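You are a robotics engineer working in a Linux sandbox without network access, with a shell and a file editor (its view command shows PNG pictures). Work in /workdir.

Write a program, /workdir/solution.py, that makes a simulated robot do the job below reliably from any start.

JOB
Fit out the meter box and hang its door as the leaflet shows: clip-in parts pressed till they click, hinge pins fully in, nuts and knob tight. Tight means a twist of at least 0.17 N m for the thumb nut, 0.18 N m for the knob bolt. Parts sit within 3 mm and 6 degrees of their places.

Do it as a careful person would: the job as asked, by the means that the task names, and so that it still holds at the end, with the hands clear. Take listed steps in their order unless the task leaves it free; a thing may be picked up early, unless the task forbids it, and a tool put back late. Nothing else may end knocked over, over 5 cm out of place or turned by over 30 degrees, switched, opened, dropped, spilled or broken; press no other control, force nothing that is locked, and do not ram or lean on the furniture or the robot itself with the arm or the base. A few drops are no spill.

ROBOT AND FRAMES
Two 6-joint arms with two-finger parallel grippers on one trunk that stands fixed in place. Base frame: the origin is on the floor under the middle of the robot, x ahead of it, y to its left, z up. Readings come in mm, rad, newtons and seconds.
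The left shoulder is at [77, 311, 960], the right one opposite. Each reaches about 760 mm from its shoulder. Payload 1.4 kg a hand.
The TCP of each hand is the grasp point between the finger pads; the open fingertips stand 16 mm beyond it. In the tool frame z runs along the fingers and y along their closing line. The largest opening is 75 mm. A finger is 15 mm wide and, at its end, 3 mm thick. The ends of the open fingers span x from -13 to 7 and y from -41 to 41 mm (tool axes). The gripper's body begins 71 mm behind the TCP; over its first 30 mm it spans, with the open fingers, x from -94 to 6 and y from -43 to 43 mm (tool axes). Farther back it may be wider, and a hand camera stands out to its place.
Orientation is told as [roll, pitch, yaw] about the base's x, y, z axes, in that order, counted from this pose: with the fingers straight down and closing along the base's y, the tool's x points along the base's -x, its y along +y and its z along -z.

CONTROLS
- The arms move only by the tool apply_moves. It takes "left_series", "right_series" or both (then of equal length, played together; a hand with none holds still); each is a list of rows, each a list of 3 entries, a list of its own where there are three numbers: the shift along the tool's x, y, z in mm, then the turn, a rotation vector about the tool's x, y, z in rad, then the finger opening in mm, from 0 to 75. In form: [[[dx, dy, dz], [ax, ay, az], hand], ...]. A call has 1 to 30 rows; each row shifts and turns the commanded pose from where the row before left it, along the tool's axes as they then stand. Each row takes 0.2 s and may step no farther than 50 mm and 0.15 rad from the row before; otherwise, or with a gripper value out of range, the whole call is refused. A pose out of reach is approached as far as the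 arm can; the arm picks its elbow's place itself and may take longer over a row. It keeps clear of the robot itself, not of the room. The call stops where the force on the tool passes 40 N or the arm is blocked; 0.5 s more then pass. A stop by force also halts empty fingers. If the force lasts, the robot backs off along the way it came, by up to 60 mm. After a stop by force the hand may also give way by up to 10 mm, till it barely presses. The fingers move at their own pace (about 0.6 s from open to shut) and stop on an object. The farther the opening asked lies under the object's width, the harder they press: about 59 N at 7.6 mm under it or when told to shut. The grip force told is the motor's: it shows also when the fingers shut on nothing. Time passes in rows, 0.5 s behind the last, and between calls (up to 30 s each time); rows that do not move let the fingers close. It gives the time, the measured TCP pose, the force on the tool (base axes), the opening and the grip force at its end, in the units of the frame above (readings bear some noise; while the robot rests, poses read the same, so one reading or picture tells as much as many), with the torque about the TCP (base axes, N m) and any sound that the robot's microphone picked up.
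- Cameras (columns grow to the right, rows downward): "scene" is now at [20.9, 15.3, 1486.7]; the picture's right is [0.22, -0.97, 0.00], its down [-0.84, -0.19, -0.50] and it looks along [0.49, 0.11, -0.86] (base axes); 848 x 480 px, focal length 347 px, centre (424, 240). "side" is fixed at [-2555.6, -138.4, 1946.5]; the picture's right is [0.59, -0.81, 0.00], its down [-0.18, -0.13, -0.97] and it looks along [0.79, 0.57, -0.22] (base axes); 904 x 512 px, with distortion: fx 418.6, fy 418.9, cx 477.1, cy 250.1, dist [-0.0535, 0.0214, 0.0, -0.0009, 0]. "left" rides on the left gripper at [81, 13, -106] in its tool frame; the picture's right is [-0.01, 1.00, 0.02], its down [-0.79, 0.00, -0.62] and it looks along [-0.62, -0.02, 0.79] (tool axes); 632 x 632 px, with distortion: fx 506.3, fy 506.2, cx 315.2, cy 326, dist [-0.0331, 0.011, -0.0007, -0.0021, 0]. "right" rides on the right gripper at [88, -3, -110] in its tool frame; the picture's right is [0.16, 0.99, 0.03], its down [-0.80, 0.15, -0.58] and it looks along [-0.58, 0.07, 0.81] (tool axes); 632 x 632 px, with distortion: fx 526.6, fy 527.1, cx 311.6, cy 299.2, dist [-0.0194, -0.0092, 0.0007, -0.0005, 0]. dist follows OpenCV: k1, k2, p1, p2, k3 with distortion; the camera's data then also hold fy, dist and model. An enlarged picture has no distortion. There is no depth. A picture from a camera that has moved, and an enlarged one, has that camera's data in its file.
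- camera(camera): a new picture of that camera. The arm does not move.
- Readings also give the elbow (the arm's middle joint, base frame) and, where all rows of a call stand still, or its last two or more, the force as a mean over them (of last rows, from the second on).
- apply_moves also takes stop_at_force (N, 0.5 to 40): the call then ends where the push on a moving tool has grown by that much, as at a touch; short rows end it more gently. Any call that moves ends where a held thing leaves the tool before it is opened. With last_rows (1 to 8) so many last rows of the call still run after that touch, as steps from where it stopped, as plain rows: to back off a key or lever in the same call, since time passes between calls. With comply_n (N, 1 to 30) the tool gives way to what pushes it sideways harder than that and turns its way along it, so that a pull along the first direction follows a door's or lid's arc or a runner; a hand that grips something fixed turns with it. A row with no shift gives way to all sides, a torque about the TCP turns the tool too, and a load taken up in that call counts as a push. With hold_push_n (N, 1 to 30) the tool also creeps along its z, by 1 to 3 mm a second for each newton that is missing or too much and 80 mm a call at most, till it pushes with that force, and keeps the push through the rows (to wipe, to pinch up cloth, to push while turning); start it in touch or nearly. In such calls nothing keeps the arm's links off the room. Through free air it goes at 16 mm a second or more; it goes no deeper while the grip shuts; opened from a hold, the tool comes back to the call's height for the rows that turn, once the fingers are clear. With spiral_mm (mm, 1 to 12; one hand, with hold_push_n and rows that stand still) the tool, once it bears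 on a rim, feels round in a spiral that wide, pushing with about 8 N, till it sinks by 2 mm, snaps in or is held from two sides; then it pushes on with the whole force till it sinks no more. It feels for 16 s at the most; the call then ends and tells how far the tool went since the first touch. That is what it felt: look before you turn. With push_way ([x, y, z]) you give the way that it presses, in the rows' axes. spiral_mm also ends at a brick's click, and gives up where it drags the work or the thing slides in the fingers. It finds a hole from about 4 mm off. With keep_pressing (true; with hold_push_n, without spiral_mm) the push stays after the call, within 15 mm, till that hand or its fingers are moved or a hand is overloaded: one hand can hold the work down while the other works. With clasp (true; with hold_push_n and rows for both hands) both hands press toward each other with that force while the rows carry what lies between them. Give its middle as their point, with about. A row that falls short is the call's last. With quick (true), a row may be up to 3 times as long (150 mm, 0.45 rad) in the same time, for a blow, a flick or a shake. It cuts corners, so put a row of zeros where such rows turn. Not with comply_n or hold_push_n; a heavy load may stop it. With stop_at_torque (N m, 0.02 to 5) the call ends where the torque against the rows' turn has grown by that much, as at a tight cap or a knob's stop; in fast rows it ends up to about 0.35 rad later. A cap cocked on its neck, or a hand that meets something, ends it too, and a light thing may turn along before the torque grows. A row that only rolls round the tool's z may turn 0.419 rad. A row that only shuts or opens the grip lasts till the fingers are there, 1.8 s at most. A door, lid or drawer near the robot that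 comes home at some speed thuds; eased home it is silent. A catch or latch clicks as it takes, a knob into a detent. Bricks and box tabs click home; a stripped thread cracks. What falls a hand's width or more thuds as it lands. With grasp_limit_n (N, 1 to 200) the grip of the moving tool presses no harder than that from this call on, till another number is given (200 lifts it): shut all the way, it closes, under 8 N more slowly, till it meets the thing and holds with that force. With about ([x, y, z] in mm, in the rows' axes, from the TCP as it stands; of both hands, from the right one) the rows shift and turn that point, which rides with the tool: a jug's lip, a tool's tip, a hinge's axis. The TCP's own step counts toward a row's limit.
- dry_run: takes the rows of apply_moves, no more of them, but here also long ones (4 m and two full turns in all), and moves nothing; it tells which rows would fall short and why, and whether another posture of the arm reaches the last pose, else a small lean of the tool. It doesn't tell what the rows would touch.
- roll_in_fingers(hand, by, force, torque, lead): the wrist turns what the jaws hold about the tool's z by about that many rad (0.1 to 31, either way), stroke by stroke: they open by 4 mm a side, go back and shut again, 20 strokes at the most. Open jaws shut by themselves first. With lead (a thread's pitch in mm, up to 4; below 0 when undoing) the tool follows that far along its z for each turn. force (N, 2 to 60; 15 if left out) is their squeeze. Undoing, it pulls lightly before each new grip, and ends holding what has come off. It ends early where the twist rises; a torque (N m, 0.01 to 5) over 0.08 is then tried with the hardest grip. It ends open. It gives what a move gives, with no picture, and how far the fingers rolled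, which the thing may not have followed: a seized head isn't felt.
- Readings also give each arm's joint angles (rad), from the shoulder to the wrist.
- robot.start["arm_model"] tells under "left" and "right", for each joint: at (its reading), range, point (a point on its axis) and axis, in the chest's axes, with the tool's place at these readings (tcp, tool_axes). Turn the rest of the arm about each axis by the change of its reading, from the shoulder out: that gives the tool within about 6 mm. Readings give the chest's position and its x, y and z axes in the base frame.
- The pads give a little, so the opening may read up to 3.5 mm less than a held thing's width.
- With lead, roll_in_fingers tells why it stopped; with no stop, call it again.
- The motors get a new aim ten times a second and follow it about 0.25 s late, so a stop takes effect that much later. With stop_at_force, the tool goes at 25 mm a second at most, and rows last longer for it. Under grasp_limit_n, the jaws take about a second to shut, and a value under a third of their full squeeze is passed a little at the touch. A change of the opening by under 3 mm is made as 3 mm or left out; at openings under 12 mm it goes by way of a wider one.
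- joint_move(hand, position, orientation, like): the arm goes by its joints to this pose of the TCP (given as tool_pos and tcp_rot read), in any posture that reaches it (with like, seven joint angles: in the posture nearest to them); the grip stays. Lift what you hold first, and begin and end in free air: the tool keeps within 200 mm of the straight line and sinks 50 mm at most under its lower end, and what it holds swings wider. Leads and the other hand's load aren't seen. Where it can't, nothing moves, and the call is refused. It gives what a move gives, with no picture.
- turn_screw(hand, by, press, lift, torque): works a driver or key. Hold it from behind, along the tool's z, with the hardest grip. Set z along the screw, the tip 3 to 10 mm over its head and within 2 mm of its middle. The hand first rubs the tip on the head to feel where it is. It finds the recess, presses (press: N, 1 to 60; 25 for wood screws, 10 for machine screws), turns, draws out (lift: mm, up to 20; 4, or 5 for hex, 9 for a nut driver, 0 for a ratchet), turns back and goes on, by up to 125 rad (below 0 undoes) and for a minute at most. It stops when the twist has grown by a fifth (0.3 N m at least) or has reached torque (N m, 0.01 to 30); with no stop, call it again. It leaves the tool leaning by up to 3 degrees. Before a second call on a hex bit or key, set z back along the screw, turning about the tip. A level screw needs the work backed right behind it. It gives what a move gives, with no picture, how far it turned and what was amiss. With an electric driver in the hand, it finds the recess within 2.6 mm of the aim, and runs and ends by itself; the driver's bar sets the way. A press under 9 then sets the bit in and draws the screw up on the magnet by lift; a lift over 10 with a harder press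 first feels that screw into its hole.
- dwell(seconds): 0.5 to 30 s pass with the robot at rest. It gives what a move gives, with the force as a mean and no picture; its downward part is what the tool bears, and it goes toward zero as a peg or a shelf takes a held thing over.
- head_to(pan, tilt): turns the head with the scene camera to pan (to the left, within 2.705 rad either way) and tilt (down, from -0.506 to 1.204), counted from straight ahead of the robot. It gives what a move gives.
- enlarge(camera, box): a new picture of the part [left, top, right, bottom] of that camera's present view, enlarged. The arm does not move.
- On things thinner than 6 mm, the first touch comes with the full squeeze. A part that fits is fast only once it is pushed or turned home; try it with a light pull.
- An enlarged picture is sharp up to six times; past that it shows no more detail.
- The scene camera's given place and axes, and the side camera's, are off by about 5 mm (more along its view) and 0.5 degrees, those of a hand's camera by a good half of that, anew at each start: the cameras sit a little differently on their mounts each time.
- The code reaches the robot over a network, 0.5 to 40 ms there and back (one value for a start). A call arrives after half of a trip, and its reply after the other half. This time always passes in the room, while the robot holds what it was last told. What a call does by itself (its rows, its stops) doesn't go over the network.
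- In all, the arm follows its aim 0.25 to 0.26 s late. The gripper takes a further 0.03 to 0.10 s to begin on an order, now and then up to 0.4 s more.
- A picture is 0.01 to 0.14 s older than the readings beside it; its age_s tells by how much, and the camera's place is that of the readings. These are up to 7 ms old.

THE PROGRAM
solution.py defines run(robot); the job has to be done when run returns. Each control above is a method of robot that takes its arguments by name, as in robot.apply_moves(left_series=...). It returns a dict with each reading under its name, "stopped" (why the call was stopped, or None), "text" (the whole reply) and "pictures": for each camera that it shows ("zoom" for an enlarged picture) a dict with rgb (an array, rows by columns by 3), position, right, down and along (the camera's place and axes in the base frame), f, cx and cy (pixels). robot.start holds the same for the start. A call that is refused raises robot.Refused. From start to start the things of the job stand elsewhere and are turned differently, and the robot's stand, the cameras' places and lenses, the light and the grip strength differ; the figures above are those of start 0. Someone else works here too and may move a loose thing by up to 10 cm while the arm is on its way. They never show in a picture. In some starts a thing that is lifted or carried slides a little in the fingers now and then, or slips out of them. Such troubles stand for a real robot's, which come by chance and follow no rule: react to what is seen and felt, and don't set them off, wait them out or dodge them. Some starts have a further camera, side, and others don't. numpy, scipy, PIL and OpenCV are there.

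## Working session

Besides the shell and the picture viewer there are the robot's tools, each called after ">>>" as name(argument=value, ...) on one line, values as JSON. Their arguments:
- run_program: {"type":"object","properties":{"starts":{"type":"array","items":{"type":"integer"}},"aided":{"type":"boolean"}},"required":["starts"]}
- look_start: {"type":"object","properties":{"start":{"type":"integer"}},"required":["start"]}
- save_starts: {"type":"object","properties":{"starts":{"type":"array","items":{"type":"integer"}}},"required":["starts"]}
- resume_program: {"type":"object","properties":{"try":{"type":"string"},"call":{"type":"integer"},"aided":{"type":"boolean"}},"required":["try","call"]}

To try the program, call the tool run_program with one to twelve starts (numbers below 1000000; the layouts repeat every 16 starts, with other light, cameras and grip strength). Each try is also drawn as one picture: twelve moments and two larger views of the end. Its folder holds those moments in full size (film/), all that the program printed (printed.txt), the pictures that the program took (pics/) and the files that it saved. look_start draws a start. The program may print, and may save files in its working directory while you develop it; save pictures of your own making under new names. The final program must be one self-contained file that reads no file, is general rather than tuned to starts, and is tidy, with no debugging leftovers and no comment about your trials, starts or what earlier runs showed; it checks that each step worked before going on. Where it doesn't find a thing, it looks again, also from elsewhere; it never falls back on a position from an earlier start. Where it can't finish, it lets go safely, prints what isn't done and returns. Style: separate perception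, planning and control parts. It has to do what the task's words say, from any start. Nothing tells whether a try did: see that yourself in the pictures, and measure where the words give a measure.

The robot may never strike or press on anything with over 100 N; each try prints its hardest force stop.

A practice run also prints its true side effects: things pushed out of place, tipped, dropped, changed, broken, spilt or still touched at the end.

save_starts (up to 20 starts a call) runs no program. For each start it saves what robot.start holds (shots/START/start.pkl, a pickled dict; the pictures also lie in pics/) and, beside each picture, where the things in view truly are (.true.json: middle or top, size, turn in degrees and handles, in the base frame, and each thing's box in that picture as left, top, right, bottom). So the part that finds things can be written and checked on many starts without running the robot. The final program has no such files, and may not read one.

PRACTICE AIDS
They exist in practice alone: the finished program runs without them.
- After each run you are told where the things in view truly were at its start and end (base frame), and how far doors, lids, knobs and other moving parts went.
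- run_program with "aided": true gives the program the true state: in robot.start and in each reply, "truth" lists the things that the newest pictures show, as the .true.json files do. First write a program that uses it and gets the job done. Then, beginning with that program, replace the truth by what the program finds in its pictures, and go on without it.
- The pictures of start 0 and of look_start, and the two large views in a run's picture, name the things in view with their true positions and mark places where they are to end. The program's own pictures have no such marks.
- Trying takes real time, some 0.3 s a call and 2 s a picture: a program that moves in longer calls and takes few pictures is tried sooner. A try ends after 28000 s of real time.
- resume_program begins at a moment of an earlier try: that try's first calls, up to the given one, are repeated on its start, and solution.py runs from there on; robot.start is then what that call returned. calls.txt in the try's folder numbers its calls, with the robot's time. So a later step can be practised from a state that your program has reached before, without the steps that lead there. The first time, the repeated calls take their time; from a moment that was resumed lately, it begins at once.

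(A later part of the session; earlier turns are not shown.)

```bash
cd /workdir && cat src/c_models.py src/d_fitting.py
```

```text
# ======================================================================================
# The kit's parts at full size (a kit is some percent larger or smaller as a whole).
# Each part's frame has the box's axes once it is fitted: x right, y back, z up.
# ======================================================================================

ALONG_X = pose(rotation=rot(Y * math.pi / 2))
BENCH_TOP, BOARD_TOP, FLOOR, RAIL_TOP, RIM = -25.8, -11.7, 2.3, 7.8, 59.9
BOARD_X, BOARD_Y, BENCH_FRONT = (-459.6, 459.6), (-195.2, 154.4), -231.0
STUDS = ((-92.0, -10.0), (92.0, -10.0))
CABLE_HOLES, EARTH_HOLE = ((-88.0, -67.0), (88.0, -67.0)), (-42.0, -67.0)
KNOB_HOLE, HINGE_Y, HINGE_Z, HINGE_END = (0.0, -83.0), 112.0, 62.0, 134.0
RACK = np.array([-381.8, -141.35, BOARD_TOP])
PINS_IN_RACK = [pose(RACK + (30.5, y, 21.8), rot(-Y * math.pi / 2)) for y in (-24, 24)]
KNOB_IN_RACK = pose(RACK + (59.0, 0.0, 12.2), rot(Z * math.pi / 8))
FUSE_BASES = ((30.8, 25.5), (62.8, 25.5), (94.8, 25.5))
SWITCH_FRAME, METER_FRAME, LINK_FRAME = (-89.1, 26.5), (-29.05, 2.4), (36.75, -37.55)
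CUT_OUT, DOOR_TOP = (-29.0, 45.9), 13.55


def box_items():
    items = fence((0, 0), (260.8, 200.8), 1.6, (FLOOR, RIM), "steel") + [block(264, 204, (0, FLOOR), "steel")]
    items += [block(228.3, (y - 6.6, y + 6.6), (FLOOR, RAIL_TOP), "steel", weight=0.5) for y in (-10.1, 67.5)]
    items += [drum(2.9, (RAIL_TOP, 22.0), "steel", at, 12) for at in STUDS]
    items += [Mark(circle(8.3, FLOOR, at), "hole") for at in CABLE_HOLES]
    items += [Mark(circle(5.8, FLOOR, EARTH_HOLE), "hole"), Mark(circle(3.1, RIM + 0.2, KNOB_HOLE, 12), "hole"),
              block(22.2, (-100.4, -73.0), (53.0, RIM + 0.2), "steel")]
    for side, ends in itertools.product((-1, 1), ((92.0, 104.0), (122.0, HINGE_END))):
        items.append(drum(5.25, sorted(side * np.array(ends)), "steel", (-HINGE_Z, HINGE_Y), 16).moved(ALONG_X))
    return items


def board_items():
    items = [block(BOARD_X, BOARD_Y, (BENCH_TOP, BOARD_TOP), "wood")]
    for side in (-1, 1):
        for x, y in (((107, 151), (-108, -102)), ((132, 151), (-102, -81)), ((132, 151), (82, 110))):
            items.append(block(side * np.array(x), y, (BOARD_TOP, 7), "iron", weight=0))
    return items


def rack_items():
    items = [block((-42.8, 76.6), 83.5, (0, 7.7), "wood"), block((45, 73), 28, (7.7, 26.2), "wood")]
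    for y in (-24, 24):
        items += [block((-9, 23), (y - 9, y + 9), (7.7, 19.8), "wood"),
                  block((-9, 23), (y - 9, y - 2.4), (19.8, 24), "wood"),
                  block((-9, 23), (y + 2.4, y + 9), (19.8, 24), "wood"),
                  block((-28, -16.7), (y - 2.7, y + 2.7), (7.7, 16.3), "wood")]
    return [item.moved(pose(RACK)) for item in items]


def fuse_board_items():
    items = [block(240, 123, (0, 4.1), "brown", bevel=0.5)]
    items += [Mark(circle(3.55, 4.1, (x, -37.5), 12), "hole") for x, _ in STUDS]
    for at, size in ((SWITCH_FRAME, (18.7, 54.9)), (METER_FRAME, (52.7, 92.7)), (LINK_FRAME, (44.7, 16.8))):
        items += fence(at, size, 3.0, (4.1, 9.1), "black")
    for at in FUSE_BASES:
        items += fence(at, (14.55, 42.5), 4.85, (4.1, 19.0), "white")
    return items


def door_items():
    x, y = CUT_OUT
    items = [block(271.3, 211.3, (0, DOOR_TOP), "steel"), block(68, (-17, -7), (33, 41.5), "steel", bevel=1.5),
             Mark(rectangle((x - 23.75, x + 23.75), (y - 18.75, y + 18.75), DOOR_TOP), "hole"),
             Mark(rectangle((31.7, 88.6), (27.3, 64.4), DOOR_TOP), "yellow"),
             Mark(circle(4.25, DOOR_TOP, KNOB_HOLE, 12), "hole")]
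    for side in (-1, 1):
        strap = sorted((side * 105.2, side * 120.7))
        items += [block((side * 26, side * 34), (-17, -7), (DOOR_TOP, 33), "steel", bevel=1.0),
                  block(strap, (85.3, 107.5), (DOOR_TOP, DOOR_TOP + 1.6), "steel"),
                  drum(5.25, strap, "steel", (-13.0, HINGE_Y), 16).moved(ALONG_X)]
    return items


def meter_items():
    return [block(51.8, 92, (0, 7.9), "black", bevel=0.8), block(51.5, (-14.9, 46), (7.9, 34.3), "black", bevel=2.0),
            block(42.9, (-42.9, -20), (7.9, 18.2), "black", bevel=0.7),
            Mark(rectangle(44.5, (-14.3, 42.0), 34.3), "white"), Mark(rectangle(37.2, (19.8, 34.65), 34.3), "ink"),
            *(Mark(circle(3.0, 18.2, (x, -31.3), 12), "brass") for x in (-15, -5, 5, 15))]


def grommet_items(radius, colour):
    spigot, recess = radius - 5.0, radius - 6.5
    return [drum((spigot - 1.3, spigot), (0, 1.6), colour, weight=0.6), drum(spigot, (1.6, 5.5), colour, weight=0.6),
            drum(radius, (5.5, 14.0), colour), drum((radius, recess), (14.0, 17.0), colour, weight=0.6)]


def nut_items():
    return [drum(7.0, (0, 6.0), "brass"), drum(11.6, (6.0, 16.0), "brass", sides=12),
            Mark(circle(3.1, 16.0), "hole"), Mark(circle(3.1, 0.0)[::-1], "hole")]


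def carrier_items():
    return [block(14, 42, (0, 11.3), "white", bevel=0.6), block(14, 42, (11.3, 16.9), "ivory", bevel=1.5),
            block(11, 30, (16.9, 31), "white", bevel=2.6)]


def link_items():
    return [block(44, 15.8, (0, 8.2), "black", bevel=1.0), block(39.8, 11.2, (8.2, 19.1), "brass", bevel=0.5),
            *(Mark(circle(3.25, 19.1, (x, 0), 12), "screw") for x in (-13, 0, 13))]


def switch_items():
    return [block(17.9, 54, (0, 23.9), "white", bevel=0.7), block(17.9, 28, (23.9, 33.1), "white", bevel=0.7),
            block(12, 5.8, (33.1, 39), "red", bevel=1.0)]


def pin_items():
    return [drum((0.4, 2.0), (0, 4.5), "steel", sides=12), drum(2.0, (4.5, 43.5), "steel", sides=12),
            drum(5.5, (43.5, 61.0), "steel")]


def window_items():
    return [*fence((0, 0), (40, 30), 3.4, (0, 4.0), "black"), *fence((0, 0), (40, 30), 8.0, (4.0, 12.7), "black")]


def knob_items():
    return [drum(15.0, (20.5, 32.0), "black", sides=8, smooth=False, bevel=0.5), drum(8.0, (14.0, 20.5), "black"),
            drum(2.8, (0, 14.0), "steel", sides=12)]


BOX, BOARD, RACK_SHAPE = Shape(box_items(), 3.0), Shape(board_items(), 8.0), Shape(rack_items())
UP, DOWN, ON_X, ON_Y = [np.eye(3)], [rot(X * math.pi)], [rot(Y * math.pi / 2)], [rot(X * math.pi / 2)]


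class Kind:
    """A sort of part.

    `colour` tells it from the bench, `rests` are the ways it can lie, `folds` counts the turns about z that
    leave it alike, `holds` are the pairs of faces to take it by, and `weight` is in newtons.
    """

    def __init__(self, name, items, colour, rests, folds, holds, weight=0.2):
        self.name, self.colour, self.rests, self.holds, self.weight = name, colour, rests, holds, weight
        self.round, self.large = folds >= 8, Shape(items, 0).radius > 100
        self.shape = Shape(items, 3.0 if self.large else 1.5)
        self.stands = rests[1::-1] if len(rests) > 1 and abs(rests[1][2, 2]) < 0.1 else rests[:1]
        self.alike = np.array([pose(rotation=rot(Z * 2 * math.pi * k / folds)) for k in range(folds)])


Hold = collections.namedtuple("Hold", "across width length z at", defaults=[(0, 0)])

CABLE_GROMMET = Kind("cable grommet", grommet_items(13.0, "black"), "black", UP + ON_X + DOWN, 24,
                     [Hold(X, 25.7, 9, (5.5, 14))])
EARTH_GROMMET = Kind("earth grommet", grommet_items(10.6, "green"), "green", UP + ON_X + DOWN, 24,
                     [Hold(X, 21.0, 9, (5.5, 14))])
FUSE_BOARD = Kind("fuse board", fuse_board_items(), "brown", UP, 1,
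                  [Hold(Y, 52.2, 24, (4.1, 19), FUSE_BASES[0]), Hold(X, 4.85, 36, (9, 19), (21.1, 23)),
                   Hold(X, 36.85, 36, (9, 19), (37.1, 23))], 2.0)
NUT = Kind("thumb nut", nut_items(), "brass", UP + ON_X + DOWN, 12, [Hold(X, 22.5, 9, (6, 16))])
CARRIER = Kind("fuse carrier", carrier_items(), "white", UP + ON_X + DOWN + ON_Y, 2,
               [Hold(X, 11, 27, (18, 30)), Hold(Y, 30, 9, (18, 30)), Hold(Y, 42, 13, (0, 16)), Hold(X, 14, 40, (0, 16))])
LINK = Kind("neutral link", link_items(), "brass", UP + ON_Y + DOWN, 2,
            [Hold(Y, 11.2, 39, (8.2, 19)), Hold(X, 39.8, 11, (8.2, 19))], 0.4)
SWITCH = Kind("main switch", switch_items(), "white", UP + ON_X + ON_Y, 2,
              [Hold(X, 17.9, 28, (15, 33)), Hold(Y, 54, 17, (8, 23.9)), Hold(Y, 28, 17, (23.9, 33))], 0.5)
METER = Kind("electric meter", meter_items(), "black", UP + ON_X + [ON_X[0].T], 1,
             [Hold(X, 51.5, 44, (12, 33), (0, 7)), Hold(Y, 60.9, 44, (19, 33), (0, 15.5))], 1.5)
COVER = Kind("terminal cover", [block(48.6, 28.6, (0, 15.9), "yellow", bevel=0.6)], "yellow", UP + ON_Y, 2,
             [Hold(X, 48.6, 28, (2, 15.9)), Hold(Y, 28.6, 48, (2, 15.9))])
DOOR = Kind("case door", door_items(), "steel", UP, 1,
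            [Hold(Y, 10, 50, (33, 41.5), (0, -12)), Hold(X, 68, 10, (20, 41), (0, -12))], 4.0)
PIN = Kind("hinge pin", pin_items(), "steel", [rot(Y * 85 * DEG)], 24, [Hold(X, 10.9, 7, (43.5, 61))])
KNOB = Kind("knob bolt", knob_items(), "black", DOWN + [rot(Y * 62 * DEG)] + ON_X, 8, [Hold(X, 27.7, 11, (20.5, 32))])
WINDOW = Kind("sight window", window_items(), "black", UP + DOWN, 2,
              [Hold(X, 56, 45, (4, 12.7)), Hold(Y, 46, 55, (4, 12.7))])


# ======================================================================================
# The gripper, in the tool's frame.
# ======================================================================================

FINGER_FRONT = 6.0
FINGER_SECTIONS = (  # z, x of the back edge, then the inner and outer face's distance from the opening
    (15.0, -6.2, -0.2, 2.55), (-11.5, -29.8, 0.7, 7.3), (-37.0, -54.3, 2.75, 17.9),
    (-51.0, -94.0, 4.0, 23.0), (-65.0, -94.0, 4.0, 24.0))


def finger_rings(opening, side):
    return [rectangle((back, FINGER_FRONT), (side * (opening / 2 + inner), side * (opening / 2 + outer)), z)
            for z, back, inner, outer in FINGER_SECTIONS]


@functools.lru_cache(maxsize=64)
def gripper_shape(opening):
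    """What the gripper hides from a camera, and the outline of its fingers."""
    items = [block((-88, 7), 120, (-85, -64), "dark", weight=0), drum(29, (-200, -85), "dark", (-44, 0), 8, weight=0)]
    for side in (-1, 1):
        rings = finger_rings(opening, side)
        items += [Piece(rings[k + 1], rings[k], "dark", weight=float(k < 2)) for k in range(4)]
    shape = Shape(items, 1.5)
    shape.smooth[:] = True
    return shape


@functools.lru_cache(maxsize=256)
def gripper_balls(opening, camera):
    """Balls (x, y, z, radius) that cover the gripper and its camera, for checking clearances."""
    balls = []
    for side in (-1, 1):
        rings = finger_rings(opening, side)
        for k, (step, radius) in enumerate(((3.5, 0.0), (6.5, 1.0), (12.0, 3.0), (16.0, 4.0))):
            for share in np.arange(0, 1, step / (rings[k][0, 2] - rings[k + 1][0, 2])):
                ring = rings[k] + share * (rings[k + 1] - rings[k])
                for a, b in zip(ring, np.roll(ring, -1, 0)):
                    count = math.ceil(norm(b - a) / (2 * step))
                    balls += [(*(a + (b - a) * i / count), radius) for i in range(count)]
    balls += [(x, y, -75, 13) for x in (-80, -60, -40, -20, -2) for y in (-33, -11, 11, 33)]
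    balls += [(-44, 0, z, 33) for z in (-100, -125, -150, -175)] + [(-78, 0, -95, 22), (*camera, 17)]
    balls += [(*(np.array([-15, 0, camera[2]]) * (1 - t) + np.array(camera) * t), 8) for t in np.arange(0.1, 1, 0.1)]
    return np.array(balls, float)

# ======================================================================================
# Perception, part 1: fitting solid models to the edges in pictures.
# ======================================================================================

DIRECTIONS = 8


class View:
    """A picture without distortion, with the pose of its camera (x right, y down, z ahead)."""

    def __init__(self, picture, place=None):
        self.rgb, self.f = picture["rgb"], float(picture["f"])
        self.centre = np.array([picture["cx"], picture["cy"]]) - 0.5
        self.size = np.array(self.rgb.shape[1::-1])
        if picture.get("dist") is not None:
            wanted = np.array([[self.f, 0, self.centre[0]], [0, self.f, self.centre[1]], [0, 0, 1]])
            lens = wanted.copy()
            lens[1, 1] = picture["fy"]
            maps = cv2.initUndistortRectifyMap(lens, np.array(picture["dist"], float), None, wanted,
                                               self.rgb.shape[1::-1], cv2.CV_32FC1)
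            self.rgb = cv2.remap(self.rgb, *maps, cv2.INTER_CUBIC, borderMode=cv2.BORDER_REPLICATE)
        self.pose = camera_pose(picture) if place is None else place
        self.blockers = []

    @property
    def eye(self):
        return self.pose[:3, 3]

    def move_to(self, place):
        """Corrects the camera's pose; what rides with the camera goes along."""
        motion, self.pose = place @ inverse(self.pose), place
        self.blockers = [body.at(motion @ body.pose) for body in self.blockers]

    def project(self, points):
        local = (np.asarray(points, float) - self.eye) @ self.pose[:3, :3]
        return local[..., :2] / np.maximum(local[..., 2:], 1e-3) * self.f + self.centre

    def ray(self, pixel):
        flat = (np.asarray(pixel, float) - self.centre) / self.f
        return unit(np.concatenate([flat, np.ones_like(flat[..., :1])], -1)) @ self.pose[:3, :3].T

    def at_height(self, pixel, z):
        ray = self.ray(pixel)
        return self.eye + ray * (z - self.eye[2]) / ray[..., 2:]

    def shows(self, pixels, border=4):
        return ((pixels > border) & (pixels < self.size - 1 - border)).all(-1)

    def pixels_per_mm(self, point):
        return self.f / max((point - self.eye) @ self.pose[:3, 2], 1.0)

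    def area(self, body):
        return cv2.contourArea(cv2.convexHull(self.project(body.corners).astype(np.float32)))

    def reduced(self, factor):
        size = self.size // factor
        rgb = cv2.resize(self.rgb[:size[1] * factor, :size[0] * factor], size.tolist(), interpolation=cv2.INTER_AREA)
        cx, cy = (self.centre + 0.5) / factor
        return View({"rgb": rgb, "f": self.f / factor, "cx": cx, "cy": cy}, self.pose)

    def tensor(self):
        """Products of the colour gradient's components, relative to the brightness round about."""
        image = cv2.GaussianBlur(self.rgb.astype(np.float32), (0, 0), 0.7)
        gx, gy = cv2.Sobel(image, -1, 1, 0, scale=0.125), cv2.Sobel(image, -1, 0, 1, scale=0.125)
        total = np.ones((1, 3))
        light = (cv2.blur(cv2.transform(image, total / 3), (25, 25)) + 30) ** 2
        return cv2.merge([cv2.transform(p, total) / light for p in (gx * gx, gx * gy, gy * gy)])

    def edge_maps(self):
        """For each of a few directions: how good an edge of that direction lies close to each pixel."""
        maps = []
        for angle in np.arange(DIRECTIONS) * math.pi / DIRECTIONS:
            c, s = math.cos(angle), math.sin(angle)
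            across = cv2.transform(self.tensor, 5 * np.array([[c * c, 2 * c * s, s * s]]) - [4, 0, 4])
            strength = np.maximum(np.sqrt(np.maximum(across, 0)) - 0.01, 0)
            maps.append(cv2.GaussianBlur(cv2.dilate(strength / (strength + 0.04), None), (0, 0), 0.8))
        return np.array(maps) - 0.5 * np.mean(maps, 0)

    def edge_profiles(self, pixels, normals, reach):
        """Along each normal, pixel by pixel: how good an edge peaks there (0 to 1), and its exact offset."""
        steps = np.arange(-reach - 1, reach + 2, dtype=np.float32)
        tangents = normals[:, ::-1] * [1, -1]
        line = pixels[:, None] + normals[:, None] * steps[:, None]
        t = sum(cv2.remap(self.tensor, (line + side * tangents[:, None]).astype(np.float32), None,
                          cv2.INTER_LINEAR, borderMode=cv2.BORDER_REPLICATE) for side in (-2, 0, 2)) / 3
        nx, ny = normals[:, :1].astype(np.float32), normals[:, 1:].astype(np.float32)
        across = np.maximum(t[..., 0] * nx * nx + 2 * t[..., 1] * nx * ny + t[..., 2] * ny * ny, 0)
        strength = np.sqrt(np.maximum(across - 5 * (t[..., 0] + t[..., 2] - across), 0))[:, 1:-1]
        slope = np.sqrt(across)
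        before, here, after = slope[:, :-2], slope[:, 1:-1], slope[:, 2:]
        peak = (here > before) & (here >= after)
        offsets = steps[1:-1] + peak * 0.5 * (before - after) / np.minimum(before - 2 * here + after, -1e-9)
        strength = np.maximum(strength - 0.004, 0)
        rival = ndimage.maximum_filter1d(here, 9, axis=1)
        return peak * strength / (0.7 * strength + 0.3 * rival + 0.025), offsets


def camera_pose(picture):
    u, _, vt = np.linalg.svd(np.column_stack([picture["right"], picture["down"], picture["along"]]))
    return pose(picture["position"], u @ vt)


def stitch(pictures):
    """Joins enlarged pictures of one camera into one."""
    f = min(p["f"] for p in pictures)
    centres = [np.array([p["cx"], p["cy"]]) for p in pictures]
    low = np.min([-c * f / p["f"] for p, c in zip(pictures, centres)], 0)
    high = np.max([(p["rgb"].shape[1::-1] - c) * f / p["f"] for p, c in zip(pictures, centres)], 0)
    width, height = np.rint(high - low).astype(int).tolist()
    canvas = np.zeros((height, width, 3), np.uint8)
    for picture, centre in zip(pictures, centres):
        k = f / picture["f"]
        matrix = np.column_stack([k * np.eye(2), k * (-0.5 - centre) - low - 0.5])
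        padded = cv2.copyMakeBorder(picture["rgb"], 1, 1, 1, 1, cv2.BORDER_REPLICATE)
        cv2.warpAffine(padded, matrix, (width, height), canvas, borderMode=cv2.BORDER_TRANSPARENT)
    return {**pictures[0], "rgb": canvas, "f": f, "cx": -low[0], "cy": -low[1]}


def spread(shift, turn, axes=None):
    """Square root of a pose's covariance, from its deviations along and about three axes."""
    axes = np.eye(3) if axes is None else axes[:3, :3]
    matrix = np.zeros((6, 6))
    matrix[:3, :3], matrix[3:, 3:] = axes * shift, axes * turn
    return matrix


def twist_pose(twist, pivot):
    """The motion that turns about the pivot by the twist's last three numbers and shifts by its first three."""
    return shifted(turned(np.eye(4), twist[3:], pivot), twist[:3])


def pose_twist(motion, pivot):
    return np.concatenate([apply(motion, pivot) - pivot, rotvec(motion)])


class EdgeSet:
    """The edge samples of some bodies that one view should show, and how they move with a twist."""

    def __init__(self, view, bodies, blockers, pivot, limit):
        found = [np.zeros((0, 8))]
        for number, body in enumerate(bodies):
            index, points, weights = body.visible_edges(view.eye)
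            tangents = body.shape.tangents[index] @ body.pose[:3, :3].T
            found.append(np.column_stack([points, tangents, weights, np.full(len(index), number)]))
        found = np.vstack(found)
        found = found[view.shows(view.project(found[:, :3]))]
        found = found[thin_out(len(found), 2 * limit)]
        for number, other in enumerate([*bodies, *blockers, *view.blockers]):
            found = found[(found[:, 7] == number) | ~other.hides(found[:, :3], view.eye)]
        found = found[thin_out(len(found), limit)]
        self.points, self.weights = found[:, :3], found[:, 6]
        self.pixels = view.project(self.points)
        self.normals = unit(view.project(self.points + 0.1 * found[:, 3:6]) - self.pixels)[:, ::-1] * [-1, 1]
        local = (self.points - view.eye) @ view.pose[:3, :3]
        depth = -np.sum(self.normals * local[:, :2], 1) / local[:, 2]
        gain = (np.column_stack([self.normals, depth]) * view.f / local[:, 2:]) @ view.pose[:3, :3].T
        self.slopes = np.hstack([gain, cross(self.points - pivot, gain)])


def thin_out(count, limit):
    return np.arange(count) if count <= limit else np.linspace(0, count - 1, limit).astype(int)


class Fit:
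    """What `align` found: the motion, the share of edges that agree, and the information about the twist."""

    def __init__(self, twist, pivot, score, information, samples):
        self.twist, self.pivot, self.motion = twist, pivot, twist_pose(twist, pivot)
        self.score, self.information, self.samples = score, information, samples


def _attraction(quality, offsets, width):
    """For each place on each profile: the pull of the best edge near by, and that edge's offset."""
    pull, target = np.zeros_like(quality), offsets.copy()
    count = quality.shape[1]
    reach = min(int(2.2 * width) + 1, count - 1)
    for step in range(-reach, reach + 1):
        source, here = slice(max(step, 0), count + min(step, 0)), slice(max(-step, 0), count + min(-step, 0))
        candidate = quality[:, source] * np.float32(math.exp(-0.5 * (step / width) ** 2))
        np.copyto(target[:, here], offsets[:, source], where=candidate > pull[:, here])
        np.maximum(pull[:, here], candidate, out=pull[:, here])
    return pull, target


def _descend(slopes, weights, quality, offsets, centre, tries, widths):
    """Iterated edge matching from many first guesses at once, on the linearised problem."""
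    count, size = slopes.shape
    reach = quality.shape[1] // 2
    rows = np.arange(count) * quality.shape[1] + reach
    products = (slopes[:, :, None] * slopes[:, None, :]).reshape(count, -1)
    for width in widths:
        pull, target = _attraction(quality, offsets, width)
        for _ in range(3):
            where = rows + np.clip(np.rint(tries @ slopes.T), -reach, reach).astype(int)
            gain = pull.ravel()[where] * (weights * min(1.0, 60 / weights.sum()) / width ** 2)
            matrix = (gain @ products).reshape(-1, size, size) + np.eye(size)
            tries = np.linalg.solve(matrix, ((gain * target.ravel()[where]) @ slopes - centre)[..., None])[..., 0]
        where = rows + np.clip(np.rint(tries @ slopes.T), -reach, reach).astype(int)
        agreement = pull.ravel()[where] * weights
        merit = agreement.sum(1) / weights.sum() - 0.003 * np.sum((tries + centre) ** 2, 1)
        order = np.argsort(-merit)[:max(1, len(tries) // 2)]
        tries = tries[order]
    return tries[0], agreement[order[0]]


def align(views, bodies, uncertainty, pivot=None, blockers=(), tries=120, limit=500):
    """Finds the one rigid motion of the bodies that lays their edges on those in the views.

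    `uncertainty` (6 x n, see `spread`) tells how far the twist about the pivot may be from zero.
    """
    pivot = bodies[0].middle if pivot is None else pivot
    random = np.random.default_rng(0)
    state = np.zeros(uncertainty.shape[1])
    for scatter, count in ((1.2, tries), (0.3, tries // 4), (0.0, 1)):
        motion = twist_pose(uncertainty @ state, pivot)
        moved = [body.at(motion @ body.pose) for body in bodies]
        sets = [EdgeSet(view, moved, blockers, apply(motion, pivot), limit if count == 1 else limit // 2)
                for view in views]
        slopes, weights = np.vstack([s.slopes for s in sets]), np.concatenate([s.weights for s in sets])
        if weights.sum() < 5:
            return Fit(np.zeros(6), pivot, 0.0, np.zeros((6, 6)), 0)
        wander = scatter * float(np.percentile(np.linalg.norm(slopes @ uncertainty, axis=1), 80))
        reach = int(min(2.5 * wander + 6, 150))
        profiles = [view.edge_profiles(s.pixels, s.normals, reach) for view, s in zip(views, sets) if len(s.pixels)]
        guesses = scatter * random.standard_normal((max(count, 1), len(state)))
        guesses[0] = 0
        widths = [w for w in (12.0, 6.0, 3.0) if w < wander] + [1.8, 1.2]
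        step, agreement = _descend(slopes @ uncertainty, weights, np.vstack([p[0] for p in profiles]),
                                   np.vstack([p[1] for p in profiles]), state, guesses, widths)
        state += step
    information = slopes.T @ (slopes * agreement[:, None]) * min(1.0, 60 / weights.sum())
    return Fit(uncertainty @ state, pivot, float(agreement.sum() / weights.sum()), information, len(weights))



def align_widely(view, bodies, uncertainty, pivot, blockers=()):
    """`align` for a large uncertainty: first on a reduced picture, from several starting places."""
    random, coarse = np.random.default_rng(0), view.reduced(2)
    best, best_score = np.eye(4), -1.0
    for attempt in range(10):
        start = twist_pose(uncertainty @ random.standard_normal(uncertainty.shape[1]) * 0.5 * (attempt > 0), pivot)
        for share in (0.7, 0.25):
            fit = align([coarse], [body.at(start @ body.pose) for body in bodies], share * uncertainty, pivot, blockers, 300)
            start = fit.motion @ start
        if fit.score > best_score:
            best, best_score = start, fit.score
        if best_score > 0.5:
            break
    fit = align([view], [body.at(best @ body.pose) for body in bodies], spread(2.0, 0.008), apply(best, pivot), blockers)
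    return Fit(pose_twist(fit.motion @ best, pivot), pivot, fit.score, fit.information, fit.samples)


def slide(view, body, reach):
    """Slides a body level, by up to `reach` pixels, to where its edges agree best: the score and the body."""
    index, points, weights = body.visible_edges(view.eye, 160)
    pixels = view.project(points)
    along = view.project(points + 0.1 * body.shape.tangents[index] @ body.pose[:3, :3].T) - pixels
    direction = np.rint(np.arctan2(along[:, 0], -along[:, 1]) * DIRECTIONS / math.pi).astype(int) % DIRECTIONS
    inside = view.shows(pixels, reach)
    column, row = np.rint(pixels[inside] - reach).astype(int).T
    windows = np.lib.stride_tricks.sliding_window_view(view.edge_maps, (2 * reach + 1,) * 2, (1, 2))
    scores = np.tensordot(weights[inside].astype(np.float32), windows[direction[inside], row, column], 1)
    shift = np.array(np.unravel_index(scores.argmax(), scores.shape))[::-1] - reach
    middle = view.at_height(view.project(body.middle) + shift, body.middle[2])
    return float(scores.max() / weights.sum()), body.at(shifted(body.pose, middle - body.middle))
```

```bash
cd /workdir && cat src/e_recognise.py src/f_calibration.py src/f_world.py
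```

```text
# ======================================================================================
# Perception, part 2: finding the loose parts by colour and outline.
# ======================================================================================

def ramp(value, none, full):
    return np.clip((value - none) / (full - none), 0, 1)


def surroundings(values):
    """The median over a wide area round each pixel, for values between -3 and 3."""
    levels = np.clip(128 + 40 * values[::4, ::4], 0, 255).astype(np.uint8)
    return (cv2.resize(cv2.medianBlur(levels, 31), values.shape[::-1]).astype(np.float32) - 128) / 40


def colour_maps(view, grey):
    """For each of the kit's colours, how well each pixel has it; `grey` is how steel looks."""
    red, green, blue = cv2.split(np.log((view.rgb + np.float32(8)) / (grey + 8).astype(np.float32)))
    redness, yellowness, light = red - green, green - blue, green - surroundings(green)
    tint, golden = np.hypot(redness, yellowness), yellowness - np.maximum(surroundings(yellowness), 0.25)
    glint = ramp(light, 0.25, 0.5) * ramp(green, 0.5, 0.7) * ramp(yellowness, 0.1, 0.2)
    maps = {"black": ramp(light, -0.25, -0.55) * ramp(tint, 0.28, 0.14),
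            "white": ramp(tint, 0.2, 0.11) * ramp(green, -0.5, 0.2),
            "steel": ramp(tint, 0.2, 0.11) * ramp(green, -1.0, -0.3),
            "green": ramp(redness, -0.15, -0.35),
            "yellow": ramp(golden, 0.25, 0.5) * ramp(green, -0.6, 0.0),
            "brass": np.maximum(ramp(golden, 0.1, 0.3) * ramp(redness, -0.15, 0.0), glint),
            "brown": ramp(redness, 0.15, 0.28) * ramp(green, -0.25, -0.5)}
    return {**maps, "ivory": maps["white"], "iron": maps["black"]}


def silhouette(view, bodies):
    mask = np.zeros(view.size[::-1], np.uint8)
    for _, corners in layers(bodies):
        paint(mask, view.project(corners), 1)
    return mask


Guess = collections.namedtuple("Guess", "score body leaning doubt")


def best_first(guesses):
    return sorted(guesses, key=lambda guess: -guess.score)


class Finder:
    """Looks for parts in one view of the bench; `ground` is what they may be lying on."""

    def __init__(self, view, box, grey, ground):
        self.view, self.ground, self.box = view, ground, box
        self.coarse, self.coarser = view.reduced(2), view.reduced(6)
        self.colours = colour_maps(self.coarse, grey)

    def find(self, kind, count, known):
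        """The best guesses for up to `count` parts of a kind, apart from the known bodies."""
        guesses = [guess for site in self._sites(kind, 2 * count + 7, known) for guess in self._guesses(kind, site)]
        guesses = best_first(guesses)[:8 + 6 * count]
        found = []
        for guess in best_first(self.refine(kind, g, known) for g in guesses if g.score > 0.35 * guesses[0].score):
            if len(found) < count and self._covered(guess.body, [other.body for other in found]) < 0.3:
                found.append(guess)
        return found

    def refine(self, kind, guess, known):
        """Fits a guess to the sharp picture, keeping it on the ground."""
        body = guess.body
        turn = min(2.5 / body.radius, 0.14)
        lean = max(turn, 0.1 * (not kind.large)) if guess.leaning else 0.004
        near = [other for other in known if other.distance(body.middle) < body.radius + 40]
        for share in (1.0, 0.3):
            fit = align([self.view], [body], share * spread([1.5, 1.5, 0.5], [lean, lean, turn]), None, near, 40)
            body = self._settled(body.at(fit.motion @ body.pose))
        score = fit.score * self._size_credit(body) * self._colour_share(kind, body, near)
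        return guess._replace(score=score - guess.doubt - 0.12 * self._topples(body), body=body)

    def _sites(self, kind, count, known):
        """Pixels about which there is much of the kind's colour, and no known thing to account for it."""
        view = self.coarse
        free = np.zeros(view.size[::-1], np.float32)
        paint(free, view.project(self.box.world(rectangle(1150, (BENCH_FRONT - 10, BOARD_Y[1] + 60 * kind.large), BOARD_TOP))), 1.0)
        alike = ("black", "iron", "hole", "ink") if kind.colour == "black" else (kind.colour,)
        alike += ("white", "ivory", "steel") if kind.colour in ("white", "steel") else ()
        for item, corners in layers([body for body in known if body.radius > 70], True):
            if item.colour != "wood":
                paint(free, view.project(corners), 0.3 * (item.colour not in alike))
        free *= 1 - cv2.dilate(silhouette(view, [body for body in known if body.radius <= 70]), None)
        size = np.sort(kind.shape.high - kind.shape.low)[1] * self.box.scale * view.pixels_per_mm(self.box.middle)
        amount = self.colours[kind.colour] * free
        amount = cv2.blur(cv2.blur(amount, (int(size),) * 2), (7, 7)) - 0.6 * cv2.blur(amount, (int(3 * size),) * 2)
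        enough = max(0.04, 0.2 * amount.max())
        for _ in range(count):
            _, most, _, site = cv2.minMaxLoc(amount)
            if most > enough:
                yield np.array(site, float)
                cv2.circle(amount, site, int(0.7 * size), 0.0, -1)

    def _guesses(self, kind, site):
        """The likeliest few ways in which a part might lie at a site."""
        view = self.coarser if kind.large else self.coarse
        spot = self.coarse.at_height(site, self.box.pose[2, 3] - 4)
        radius = kind.shape.radius * self.box.scale

        def attempt(middle, rotation, reach, leaning, doubt):
            body = Body(kind.shape, pose(middle - rotation @ kind.shape.middle * self.box.scale, rotation), self.box.scale)
            score, body = slide(view, body, math.ceil(reach * view.pixels_per_mm(spot)))
            return Guess(score * self._size_credit(body) - doubt / 2, body, leaning, doubt)

        guesses = best_first(attempt(spot, rotation, 5 + 0.3 * radius, leaning, doubt)
                             for rotation, leaning, doubt in self._attitudes(kind, spot, radius))
        best = [guess for guess in guesses if not guess.leaning][:4]
        for guess in [guess for guess in guesses if guess.leaning][:3]:
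            for turn in itertools.product((0.25, 0.25, 0.12), (X, -X, Y, -Y, Z, -Z)):
                rotation = rot(turn[0] * turn[1] * (0.2 if kind.large else 1)) @ guess.body.pose[:3, :3]
                guess = best_first([guess, attempt(guess.body.middle, rotation, 3, True, guess.doubt)])[0]
            best.append(guess)
        return [guess._replace(score=guess.score * self._colour_share(kind, guess.body)) for guess in best]

    def _attitudes(self, kind, spot, radius):
        """Each way of lying flat, and of leaning where the ground has a step, with how unlikely it is."""
        ring = circle(1.0, 0.0, sides=48)
        heights = self.ground.height(spot + (radius + 12) * ring)
        axis = cross(unit((heights - heights.mean()) @ ring), Z)
        leans = [0.0]
        if np.ptp(heights) > 5:
            leans += [0.12] if kind.large else [0.3, 0.6, 0.9]
        steps = 2 * round(min(max(0.9 * radius, 18), 72) / 2)
        for lean, (rank, rest) in itertools.product(leans, enumerate(kind.rests)):
            folds = len(kind.alike) if abs(rest[2, 2]) > 0.9 else 1
            doubt = 0.04 * (lean > 0) + 0.06 * (rank > 1 and not kind.round)
            for step in range(1 if folds >= 12 else math.ceil(steps / folds)):
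                yield rot(lean * axis) @ rot(Z * 2 * math.pi * step / steps) @ rest, lean > 0, doubt

    def _settled(self, body):
        """The body moved along its line of sight to the lowest place where it is not sunk in the ground."""
        ray = body.middle - self.view.eye
        points = body.world(body.shape.points[thin_out(len(body.shape.points), 300)])
        shifts = np.arange(body.corners[:, 2].min() - self.ground.bench, -110, -0.5)[:, None] * ray / -ray[2]
        moved = points + shifts[:, None]
        sunk = (self.ground.height(moved, -2) - moved[..., 2]).max(1)
        first = np.argmax(sunk < 0.5)
        return body.at(shifted(body.pose, shifts[first] + np.clip(sunk[first], 0, 0.5) * ray / ray[2]))

    def _topples(self, body):
        """From 0, where the body's middle lies over what bears it, to 1, where it lies well outside."""
        points = body.world(body.shape.points)
        gaps = points[:, 2] - self.ground.height(points, 2)
        feet = cv2.convexHull(points[gaps < max(gaps.min(), 0) + 2, :2].astype(np.float32))
        return float(ramp(-cv2.pointPolygonTest(feet, body.middle[:2].tolist(), True), 1, 3))

    def _size_credit(self, body):
        """Favours a guess that accounts for more of the picture."""
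        _, width, length = np.sort(body.shape.high - body.shape.low) * body.scale * self.view.pixels_per_mm(body.middle)
        return min(self.view.area(body) / (width * length), 1.0) ** 0.3

    def _patch(self, body):
        """The window of the coarse view round a body, and its corner."""
        pixels = self.coarse.project(body.corners)
        low = np.clip(pixels.min(0) - 6, 0, self.coarse.size - 2).astype(int)
        high = np.clip(pixels.max(0) + 7, low + 1, self.coarse.size).astype(int)
        return (slice(low[1], high[1]), slice(low[0], high[0])), low

    def _colour_share(self, kind, body, others=()):
        """How well the colours bear a guess out: right ones inside, others round it, no second part in its place."""
        window, corner = self._patch(body)
        names = ["outside", "any", *self.colours]
        labels = np.zeros(self.coarse.rgb[window].shape[:2], np.uint8)
        for item, corners in layers([body], True):
            if isinstance(item, Piece) or body.pose[:3, :3] @ item.normal @ (self.view.eye - corners[0]) > 0:
                paint(labels, self.coarse.project(corners) - corner, names.index(item.colour) if item.colour in names else 1)
        right = sum(self.colours[names[k]][window][labels == k].sum() for k in np.unique(labels) if k > 1)
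        ring = (cv2.dilate(labels, None, iterations=4) > 0) & (cv2.dilate(labels, None) == 0)
        spill = self.colours[kind.colour][window][ring].sum() / max(ring.sum(), 1)
        taken = self._covered(body, [other for other in others if other.radius <= 70])
        return float(ramp(right / max((labels > 1).sum(), 1), 0, 0.65) * (1 - 0.7 * spill) * ramp(taken, 0.7, 0.25))

    def _covered(self, body, others):
        if not others:
            return 0.0
        own = silhouette(self.coarse, [body])
        return np.count_nonzero(own & silhouette(self.coarse, others)) / max(np.count_nonzero(own), 1)


# ======================================================================================
# Perception, part 3: where the hands and the cameras truly are.
# ======================================================================================

PLAY = -np.array([0.16, 0.08, 0.05, 0.03, 0.05, 0.06]) * DEG
Posture = collections.namedtuple("Posture", "reading strain")


class Calibration:
    """A Kalman filter over the box's place and size, the cameras' mounts and the errors of the joint readings.

    A joint's true angle is its reading plus a fixed offset, some play against the way it is strained, and a
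    small remainder (the trim) that holds only near the latest look.
    """

    def __init__(self, mounts):
        fields = {"box": (np.zeros(5), [25, 25, 25, 0.04, 0.04]),
                  "scene": (np.zeros(6), [6, 6, 9, 0.01, 0.01, 0.01])}
        for hand in HANDS:
            fields[hand] = np.zeros(6), [3, 3, 3.5, 0.005, 0.005, 0.005]
            fields[hand, "offset"] = np.zeros(6), np.array([1.5, 1.5, 2, 3, 3, 3]) * DEG
            fields[hand, "play"] = PLAY, np.full(6, 0.08 * DEG)
            fields[hand, "trim"] = np.zeros(6), np.zeros(6)
        ends = np.cumsum([len(mean) for mean, _ in fields.values()])
        self.slot = {name: slice(end - len(mean), end) for (name, (mean, _)), end in zip(fields.items(), ends)}
        self.state = np.concatenate([mean for mean, _ in fields.values()])
        self.covariance = np.diag(np.concatenate([deviation for _, deviation in fields.values()]) ** 2)
        self.mounts = mounts

    def __getitem__(self, name):
        return self.state[self.slot[name]]

    @property
    def box(self):
        *position, yaw, scale = self["box"]
        return Body(BOX, pose(position, rot(yaw * Z)), scale)

    @box.setter
    def box(self, body):
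        self["box"][:] = *body.pose[:3, 3], yaw_of(body.pose), body.scale

    def mount(self, camera):
        """A hand camera's pose in its tool's frame; the scene camera's in the room."""
        return self.mounts[camera] @ pose(self[camera][:3], rot(self[camera][3:]))

    def error(self, hand, posture):
        """True joint angles less their readings."""
        return self[hand, "offset"] + self[hand, "trim"] + self[hand, "play"] * posture.strain

    def tool(self, hand, posture):
        return forward(hand, posture.reading + self.error(hand, posture))

    def settle(self, *names):
        """From now on these fields count as known."""
        for name in names:
            self.covariance[self.slot[name]] = self.covariance[:, self.slot[name]] = 0

    def forget_trim(self, hand):
        slot = self.slot[hand, "trim"]
        self.settle((hand, "trim"))
        self.state[slot] = 0
        self.covariance[slot, slot] = np.diag(np.array([0.1, 0.1, 0.15, 0.2, 0.2, 0.2]) * DEG) ** 2

    def _slopes(self, camera, view, pivot):
        """The twist by which things should seem moved in the view, and how that changes with the state."""
        state, here = self.state, pose_twist(view.pose @ inverse(camera()), pivot)
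        slopes = np.zeros((6, len(state)))
        for index in np.flatnonzero(np.diag(self.covariance)):
            self.state = state.copy()
            self.state[index] += 1e-6
            slopes[:, index] = (pose_twist(view.pose @ inverse(camera()), pivot) - here) / 1e-6
        self.state = state
        return here, slopes

    def learn(self, camera, view, fit, noise):
        """Takes in a fit of bodies whose places are known but for `noise` (see `spread`).

        `camera()` gives the camera's pose among these bodies by the filter's state.
        """
        noise, before = noise @ noise.T + np.linalg.inv(fit.information + np.diag([1e-4] * 3 + [1] * 3)), self.state
        for _ in range(3 if norm(fit.twist[:3]) > 6 else 1):
            expected, slopes = self._slopes(camera, view, fit.pivot)
            gain = self.covariance @ slopes.T @ np.linalg.inv(slopes @ self.covariance @ slopes.T + noise)
            self.state = before + gain @ (fit.twist - expected + slopes @ (self.state - before))
        keep = np.eye(len(before)) - gain @ slopes
        self.covariance = keep @ self.covariance @ keep.T + gain @ noise @ gain.T
        view.move_to(camera())

    def observe(self, camera, view, bodies, pivot, noise, least, blockers=()):
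        """Fits the bodies to the view and, if the score is at least `least`, learns from that. Gives the fit."""
        slopes = self._slopes(camera, view, pivot)[1]
        doubt = 1.5 * np.linalg.cholesky(slopes @ self.covariance @ slopes.T + noise @ noise.T)
        wide = norm(doubt[:3]) > 12
        fit = align_widely(view, bodies, doubt, pivot, blockers) if wide else align([view], bodies, doubt, pivot, blockers)
        if fit.score >= least:
            self.learn(camera, view, fit, noise)
        return fit


# ======================================================================================
# Perception, part 4: the state of the bench.
# ======================================================================================

HEAD_PAN, HEAD_TILT, TILE = 0.08, 0.92, np.array([159, 90])
LOOSE = ((DOOR, 1), (FUSE_BOARD, 1), (METER, 1), (WINDOW, 1), (SWITCH, 1), (COVER, 1), (CARRIER, 3), (LINK, 1),
         (CABLE_GROMMET, 2), (EARTH_GROMMET, 1), (NUT, 2))


class Trouble(Exception):
    """Something was not found, or an action did not come out as it should."""


class Part:
    """One part of the kit: where it is (None while that is not known) and whether it has been fitted."""

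    def __init__(self, kind, body=None):
        self.kind, self.body, self.fitted = kind, body, False


class World:
    """Keeps track of the box on its board and of the parts, by the head's and the hands' cameras."""

    def __init__(self, robot):
        self.robot, self.parts, self.home = robot, [], None
        start = robot.start
        self.calibration = Calibration({
            hand: inverse(pose_from_reading(start[hand + "_tool_pos"], start[hand + "_tcp_rot"]))
            @ camera_pose(start["pictures"][hand]) for hand in HANDS})

    @property
    def box(self):
        return self.calibration.box

    @property
    def jig(self):
        box = self.box
        return [box, Body(BOARD, box.pose, box.scale), Body(RACK_SHAPE, box.pose, box.scale)]

    def bodies(self, *without):
        return self.jig + [part.body for part in self.parts if part.body and part not in without]

    def relief(self, bodies):
        return Relief(self.box.world((0, 0, BENCH_TOP))[2], bodies)

    def whole_view(self):
        return View(self.robot.camera(camera="scene")["pictures"]["scene"])

    def scene_view(self, points):
        """A sharp view from the head of the region round some points."""
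        pixels = self.overview.project(points)
        low, high = np.clip([pixels.min(0) - 6, pixels.max(0) + 6], 0, self.overview.size)
        counts = np.maximum(np.ceil((high - low) / (TILE - 1)), 1).astype(int)
        first = np.clip((low + high - counts * (TILE - 1)) / 2, 0, None).astype(int)
        corners = [np.minimum(first + index * (TILE - 1), self.overview.size - TILE) for index in np.ndindex(*counts)]
        tiles = [self.robot.enlarge(camera="scene", box=[*c.tolist(), *(c + TILE).tolist()]) for c in corners]
        return View(stitch([tile["pictures"]["zoom"] for tile in tiles]), self.calibration.mount("scene"))

    def hand_view(self, arm):
        picture = self.robot.camera(camera=arm.hand)["pictures"][arm.hand]
        arm.note_pose(camera_pose(picture) @ inverse(self.calibration.mounts[arm.hand]))
        view = View(picture, arm.tool @ self.calibration.mount(arm.hand))
        view.blockers = [Body(gripper_shape(round(arm.width)), arm.tool)] + ([arm.held] if arm.part else [])
        return view

    def find_box(self):
        """Turns the head to the bench and finds the box."""
        for pan, tilt in ((0, 0), (0.12, -0.05), (-0.12, 0.05)):
            self.robot.head_to(pan=HEAD_PAN + pan, tilt=HEAD_TILT + tilt)
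            view = self.overview = self.whole_view()
            self.calibration.mounts["scene"] = view.pose
            places = itertools.product(range(450, 771, 80), range(-240, 321, 80), range(-105, -74, 5))
            hits = [slide(view, Body(BOX, pose((x, y, 765), rot(Z * yaw * DEG)), 0.96), 14) for x, y, yaw in places]
            self.calibration.box = max(hits, key=lambda hit: hit[0])[1]
            sharp, motion, middle = self.scene_view(self.jig[1].corners), np.eye(4), self.box.middle
            for picture, across, along, lean, turn, count in (
                    (view, 4, 40, 0.01, 0.05, 1), (view, 2, 15, 0.012, 0.012, 3),
                    (sharp.reduced(2), 1.5, 5, 0.008, 0.004, 3), (sharp, 2, 2, 0.004, 0.004, 3)):
                doubt = spread([across, across, along], 0, frame(Y, middle - view.eye)) + spread(0, [lean, lean, turn])
                fit = align([picture], [body.at(motion @ body.pose) for body in self.jig[:count]], doubt, limit=1200)
                motion = fit.motion @ motion
            if fit.score > 0.3:
                fit = Fit(pose_twist(motion, middle), middle, fit.score, fit.information, fit.samples)
                return self.calibration.learn(self._among_jig("scene"), sharp, fit, spread(0.3, 0.001))
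        raise Trouble("the box was not found")

    def _among_jig(self, camera, arm=None):
        """A function that gives a camera's pose among the jig's bodies as they now stand, by the filter's state."""
        then = self.box

        def place():
            now, eye = self.box, (arm.tool if arm else np.eye(4)) @ self.calibration.mount(camera)
            return then.place(pose(now.local(eye[:3, 3]), now.pose[:3, :3].T @ eye[:3, :3]))

        return place

    def sight_fingers(self, arm, view):
        """Learns from the empty fingers' outline how the camera sits on the hand."""
        view = copy.copy(view)
        view.pose, view.blockers = self.calibration.mount(arm.hand), []
        return self.calibration.observe(lambda: self.calibration.mount(arm.hand), view,
                                        [Body(gripper_shape(round(arm.width, 1)), np.eye(4))], np.zeros(3),
                                        spread(0.3, 0.01), 0.35)

    def sight(self, arm, view, pivot, least=0.3):
        """Learns from the things in a hand's view where the hand is. Tells whether they were recognised."""
        self.calibration.forget_trim(arm.hand)
        camera = self._among_jig(arm.hand, arm)
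        view.move_to(camera())
        firm, loose = self._firm_and_loose()
        return self.calibration.observe(camera, view, firm, pivot, spread(0.15, 0.001), least, loose).score >= least

    def sight_part(self, view, part):
        """Corrects a lying part's place from a hand's view. Tells whether it was there."""
        body, near = part.body, [other for other in self.bodies(part) if other.distance(part.body.middle) < 200]
        turn = min(3.0 / body.radius, 0.1)
        fit = align([view], [body], spread([3.0, 3.0, 1.5], [0.3 * turn, 0.3 * turn, turn]), None, near, 200)
        if fit.score > 0.3:
            part.body = body.at(fit.motion @ body.pose)
        return fit.score > 0.3

    def sight_load(self, arm, view, doubt=2.0):
        """Corrects how a part sits in the fingers. Tells whether the view, as far as it shows the part, agrees."""
        tool, held = arm.tool, arm.held
        view = copy.copy(view)
        view.blockers = view.blockers[:1]
        turn = min(doubt / held.radius, 0.12)
        fit = align([view], [held], spread([doubt, 0.6, doubt], [0.012, max(turn, 0.04), 0.012], tool),
                    apply(tool, (0, 0, 8)), self.bodies(), 200)
        if fit.score > 0.3 and fit.samples > 40:
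            arm.load = held.at(inverse(tool) @ fit.motion @ held.pose)
        return fit.score > 0.3 or fit.samples <= 40

    def take_stock(self):
        """Fixes the box's place as known and finds all the parts."""
        self.calibration.settle("box", "scene")
        box = self.home = self.box
        self.overview.pose = self.calibration.mount("scene")
        self.parts = [Part(kind) for kind, count in LOOSE for _ in range(count)]
        self.parts += [Part(kind, Body(kind.shape, box.place(place), box.scale))
                       for kind, place in zip((KNOB, PIN, PIN), (KNOB_IN_RACK, *PINS_IN_RACK))]
        self.survey()

    def move_jig(self, motion):
        """Notes that the board has slid, with all that is on it."""
        self.calibration.box = self.box.at(motion @ self.box.pose)
        for part in self.parts:
            part.body = part.body and part.body.at(motion @ part.body.pose)

    def track_jig(self, doubt=3.0):
        """Finds from the head how far the board has slid. Gives the view."""
        view = self.scene_view(self.jig[1].corners if doubt > 5 else self.box.corners)
        firm, loose = self._firm_and_loose()
        level = spread([doubt, doubt, 0], [0, 0, doubt / 250])
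        fit = align_widely(view, firm, level, self.box.middle, loose) if doubt > 5 else None
        if fit and fit.score > 0.25:
            self.move_jig(twist_pose(fit.twist * [1, 1, 0, 0, 0, 1], fit.pivot))
            (firm, loose), level = self._firm_and_loose(), level * 2 / doubt
        fit = align([view], firm, level, self.box.middle, loose, limit=1200)
        if fit.score < 0.25:
            raise Trouble("the box is not seen where it should be")
        self.move_jig(fit.motion)
        return view

    def _firm_and_loose(self):
        return (self.jig + [part.body for part in self.parts if part.body and part.fitted],
                [part.body for part in self.parts if part.body and not part.fitted])

    def finder(self, view):
        grey = np.median(view.rgb[silhouette(view, [self.box]) > 0], axis=0)
        return Finder(view, self.box, grey, self.relief(self.jig + [part.body for part in self.parts if part.fitted]))

    def survey(self):
        """Looks over the whole bench for the parts whose place is not known."""
        area = rectangle(1150, (BENCH_FRONT - 10, BOARD_Y[1] + 70), BOARD_TOP)
        finder = self.finder(self.scene_view(np.vstack([self.box.world(area), self.home.world(area)])))
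        for kind, _ in LOOSE:
            missing = [part for part in self.parts if part.kind is kind and not part.body]
            for part, guess in zip(missing, finder.find(kind, len(missing), self.bodies()) if missing else []):
                if guess.score > 0.25:
                    part.body = guess.body
```

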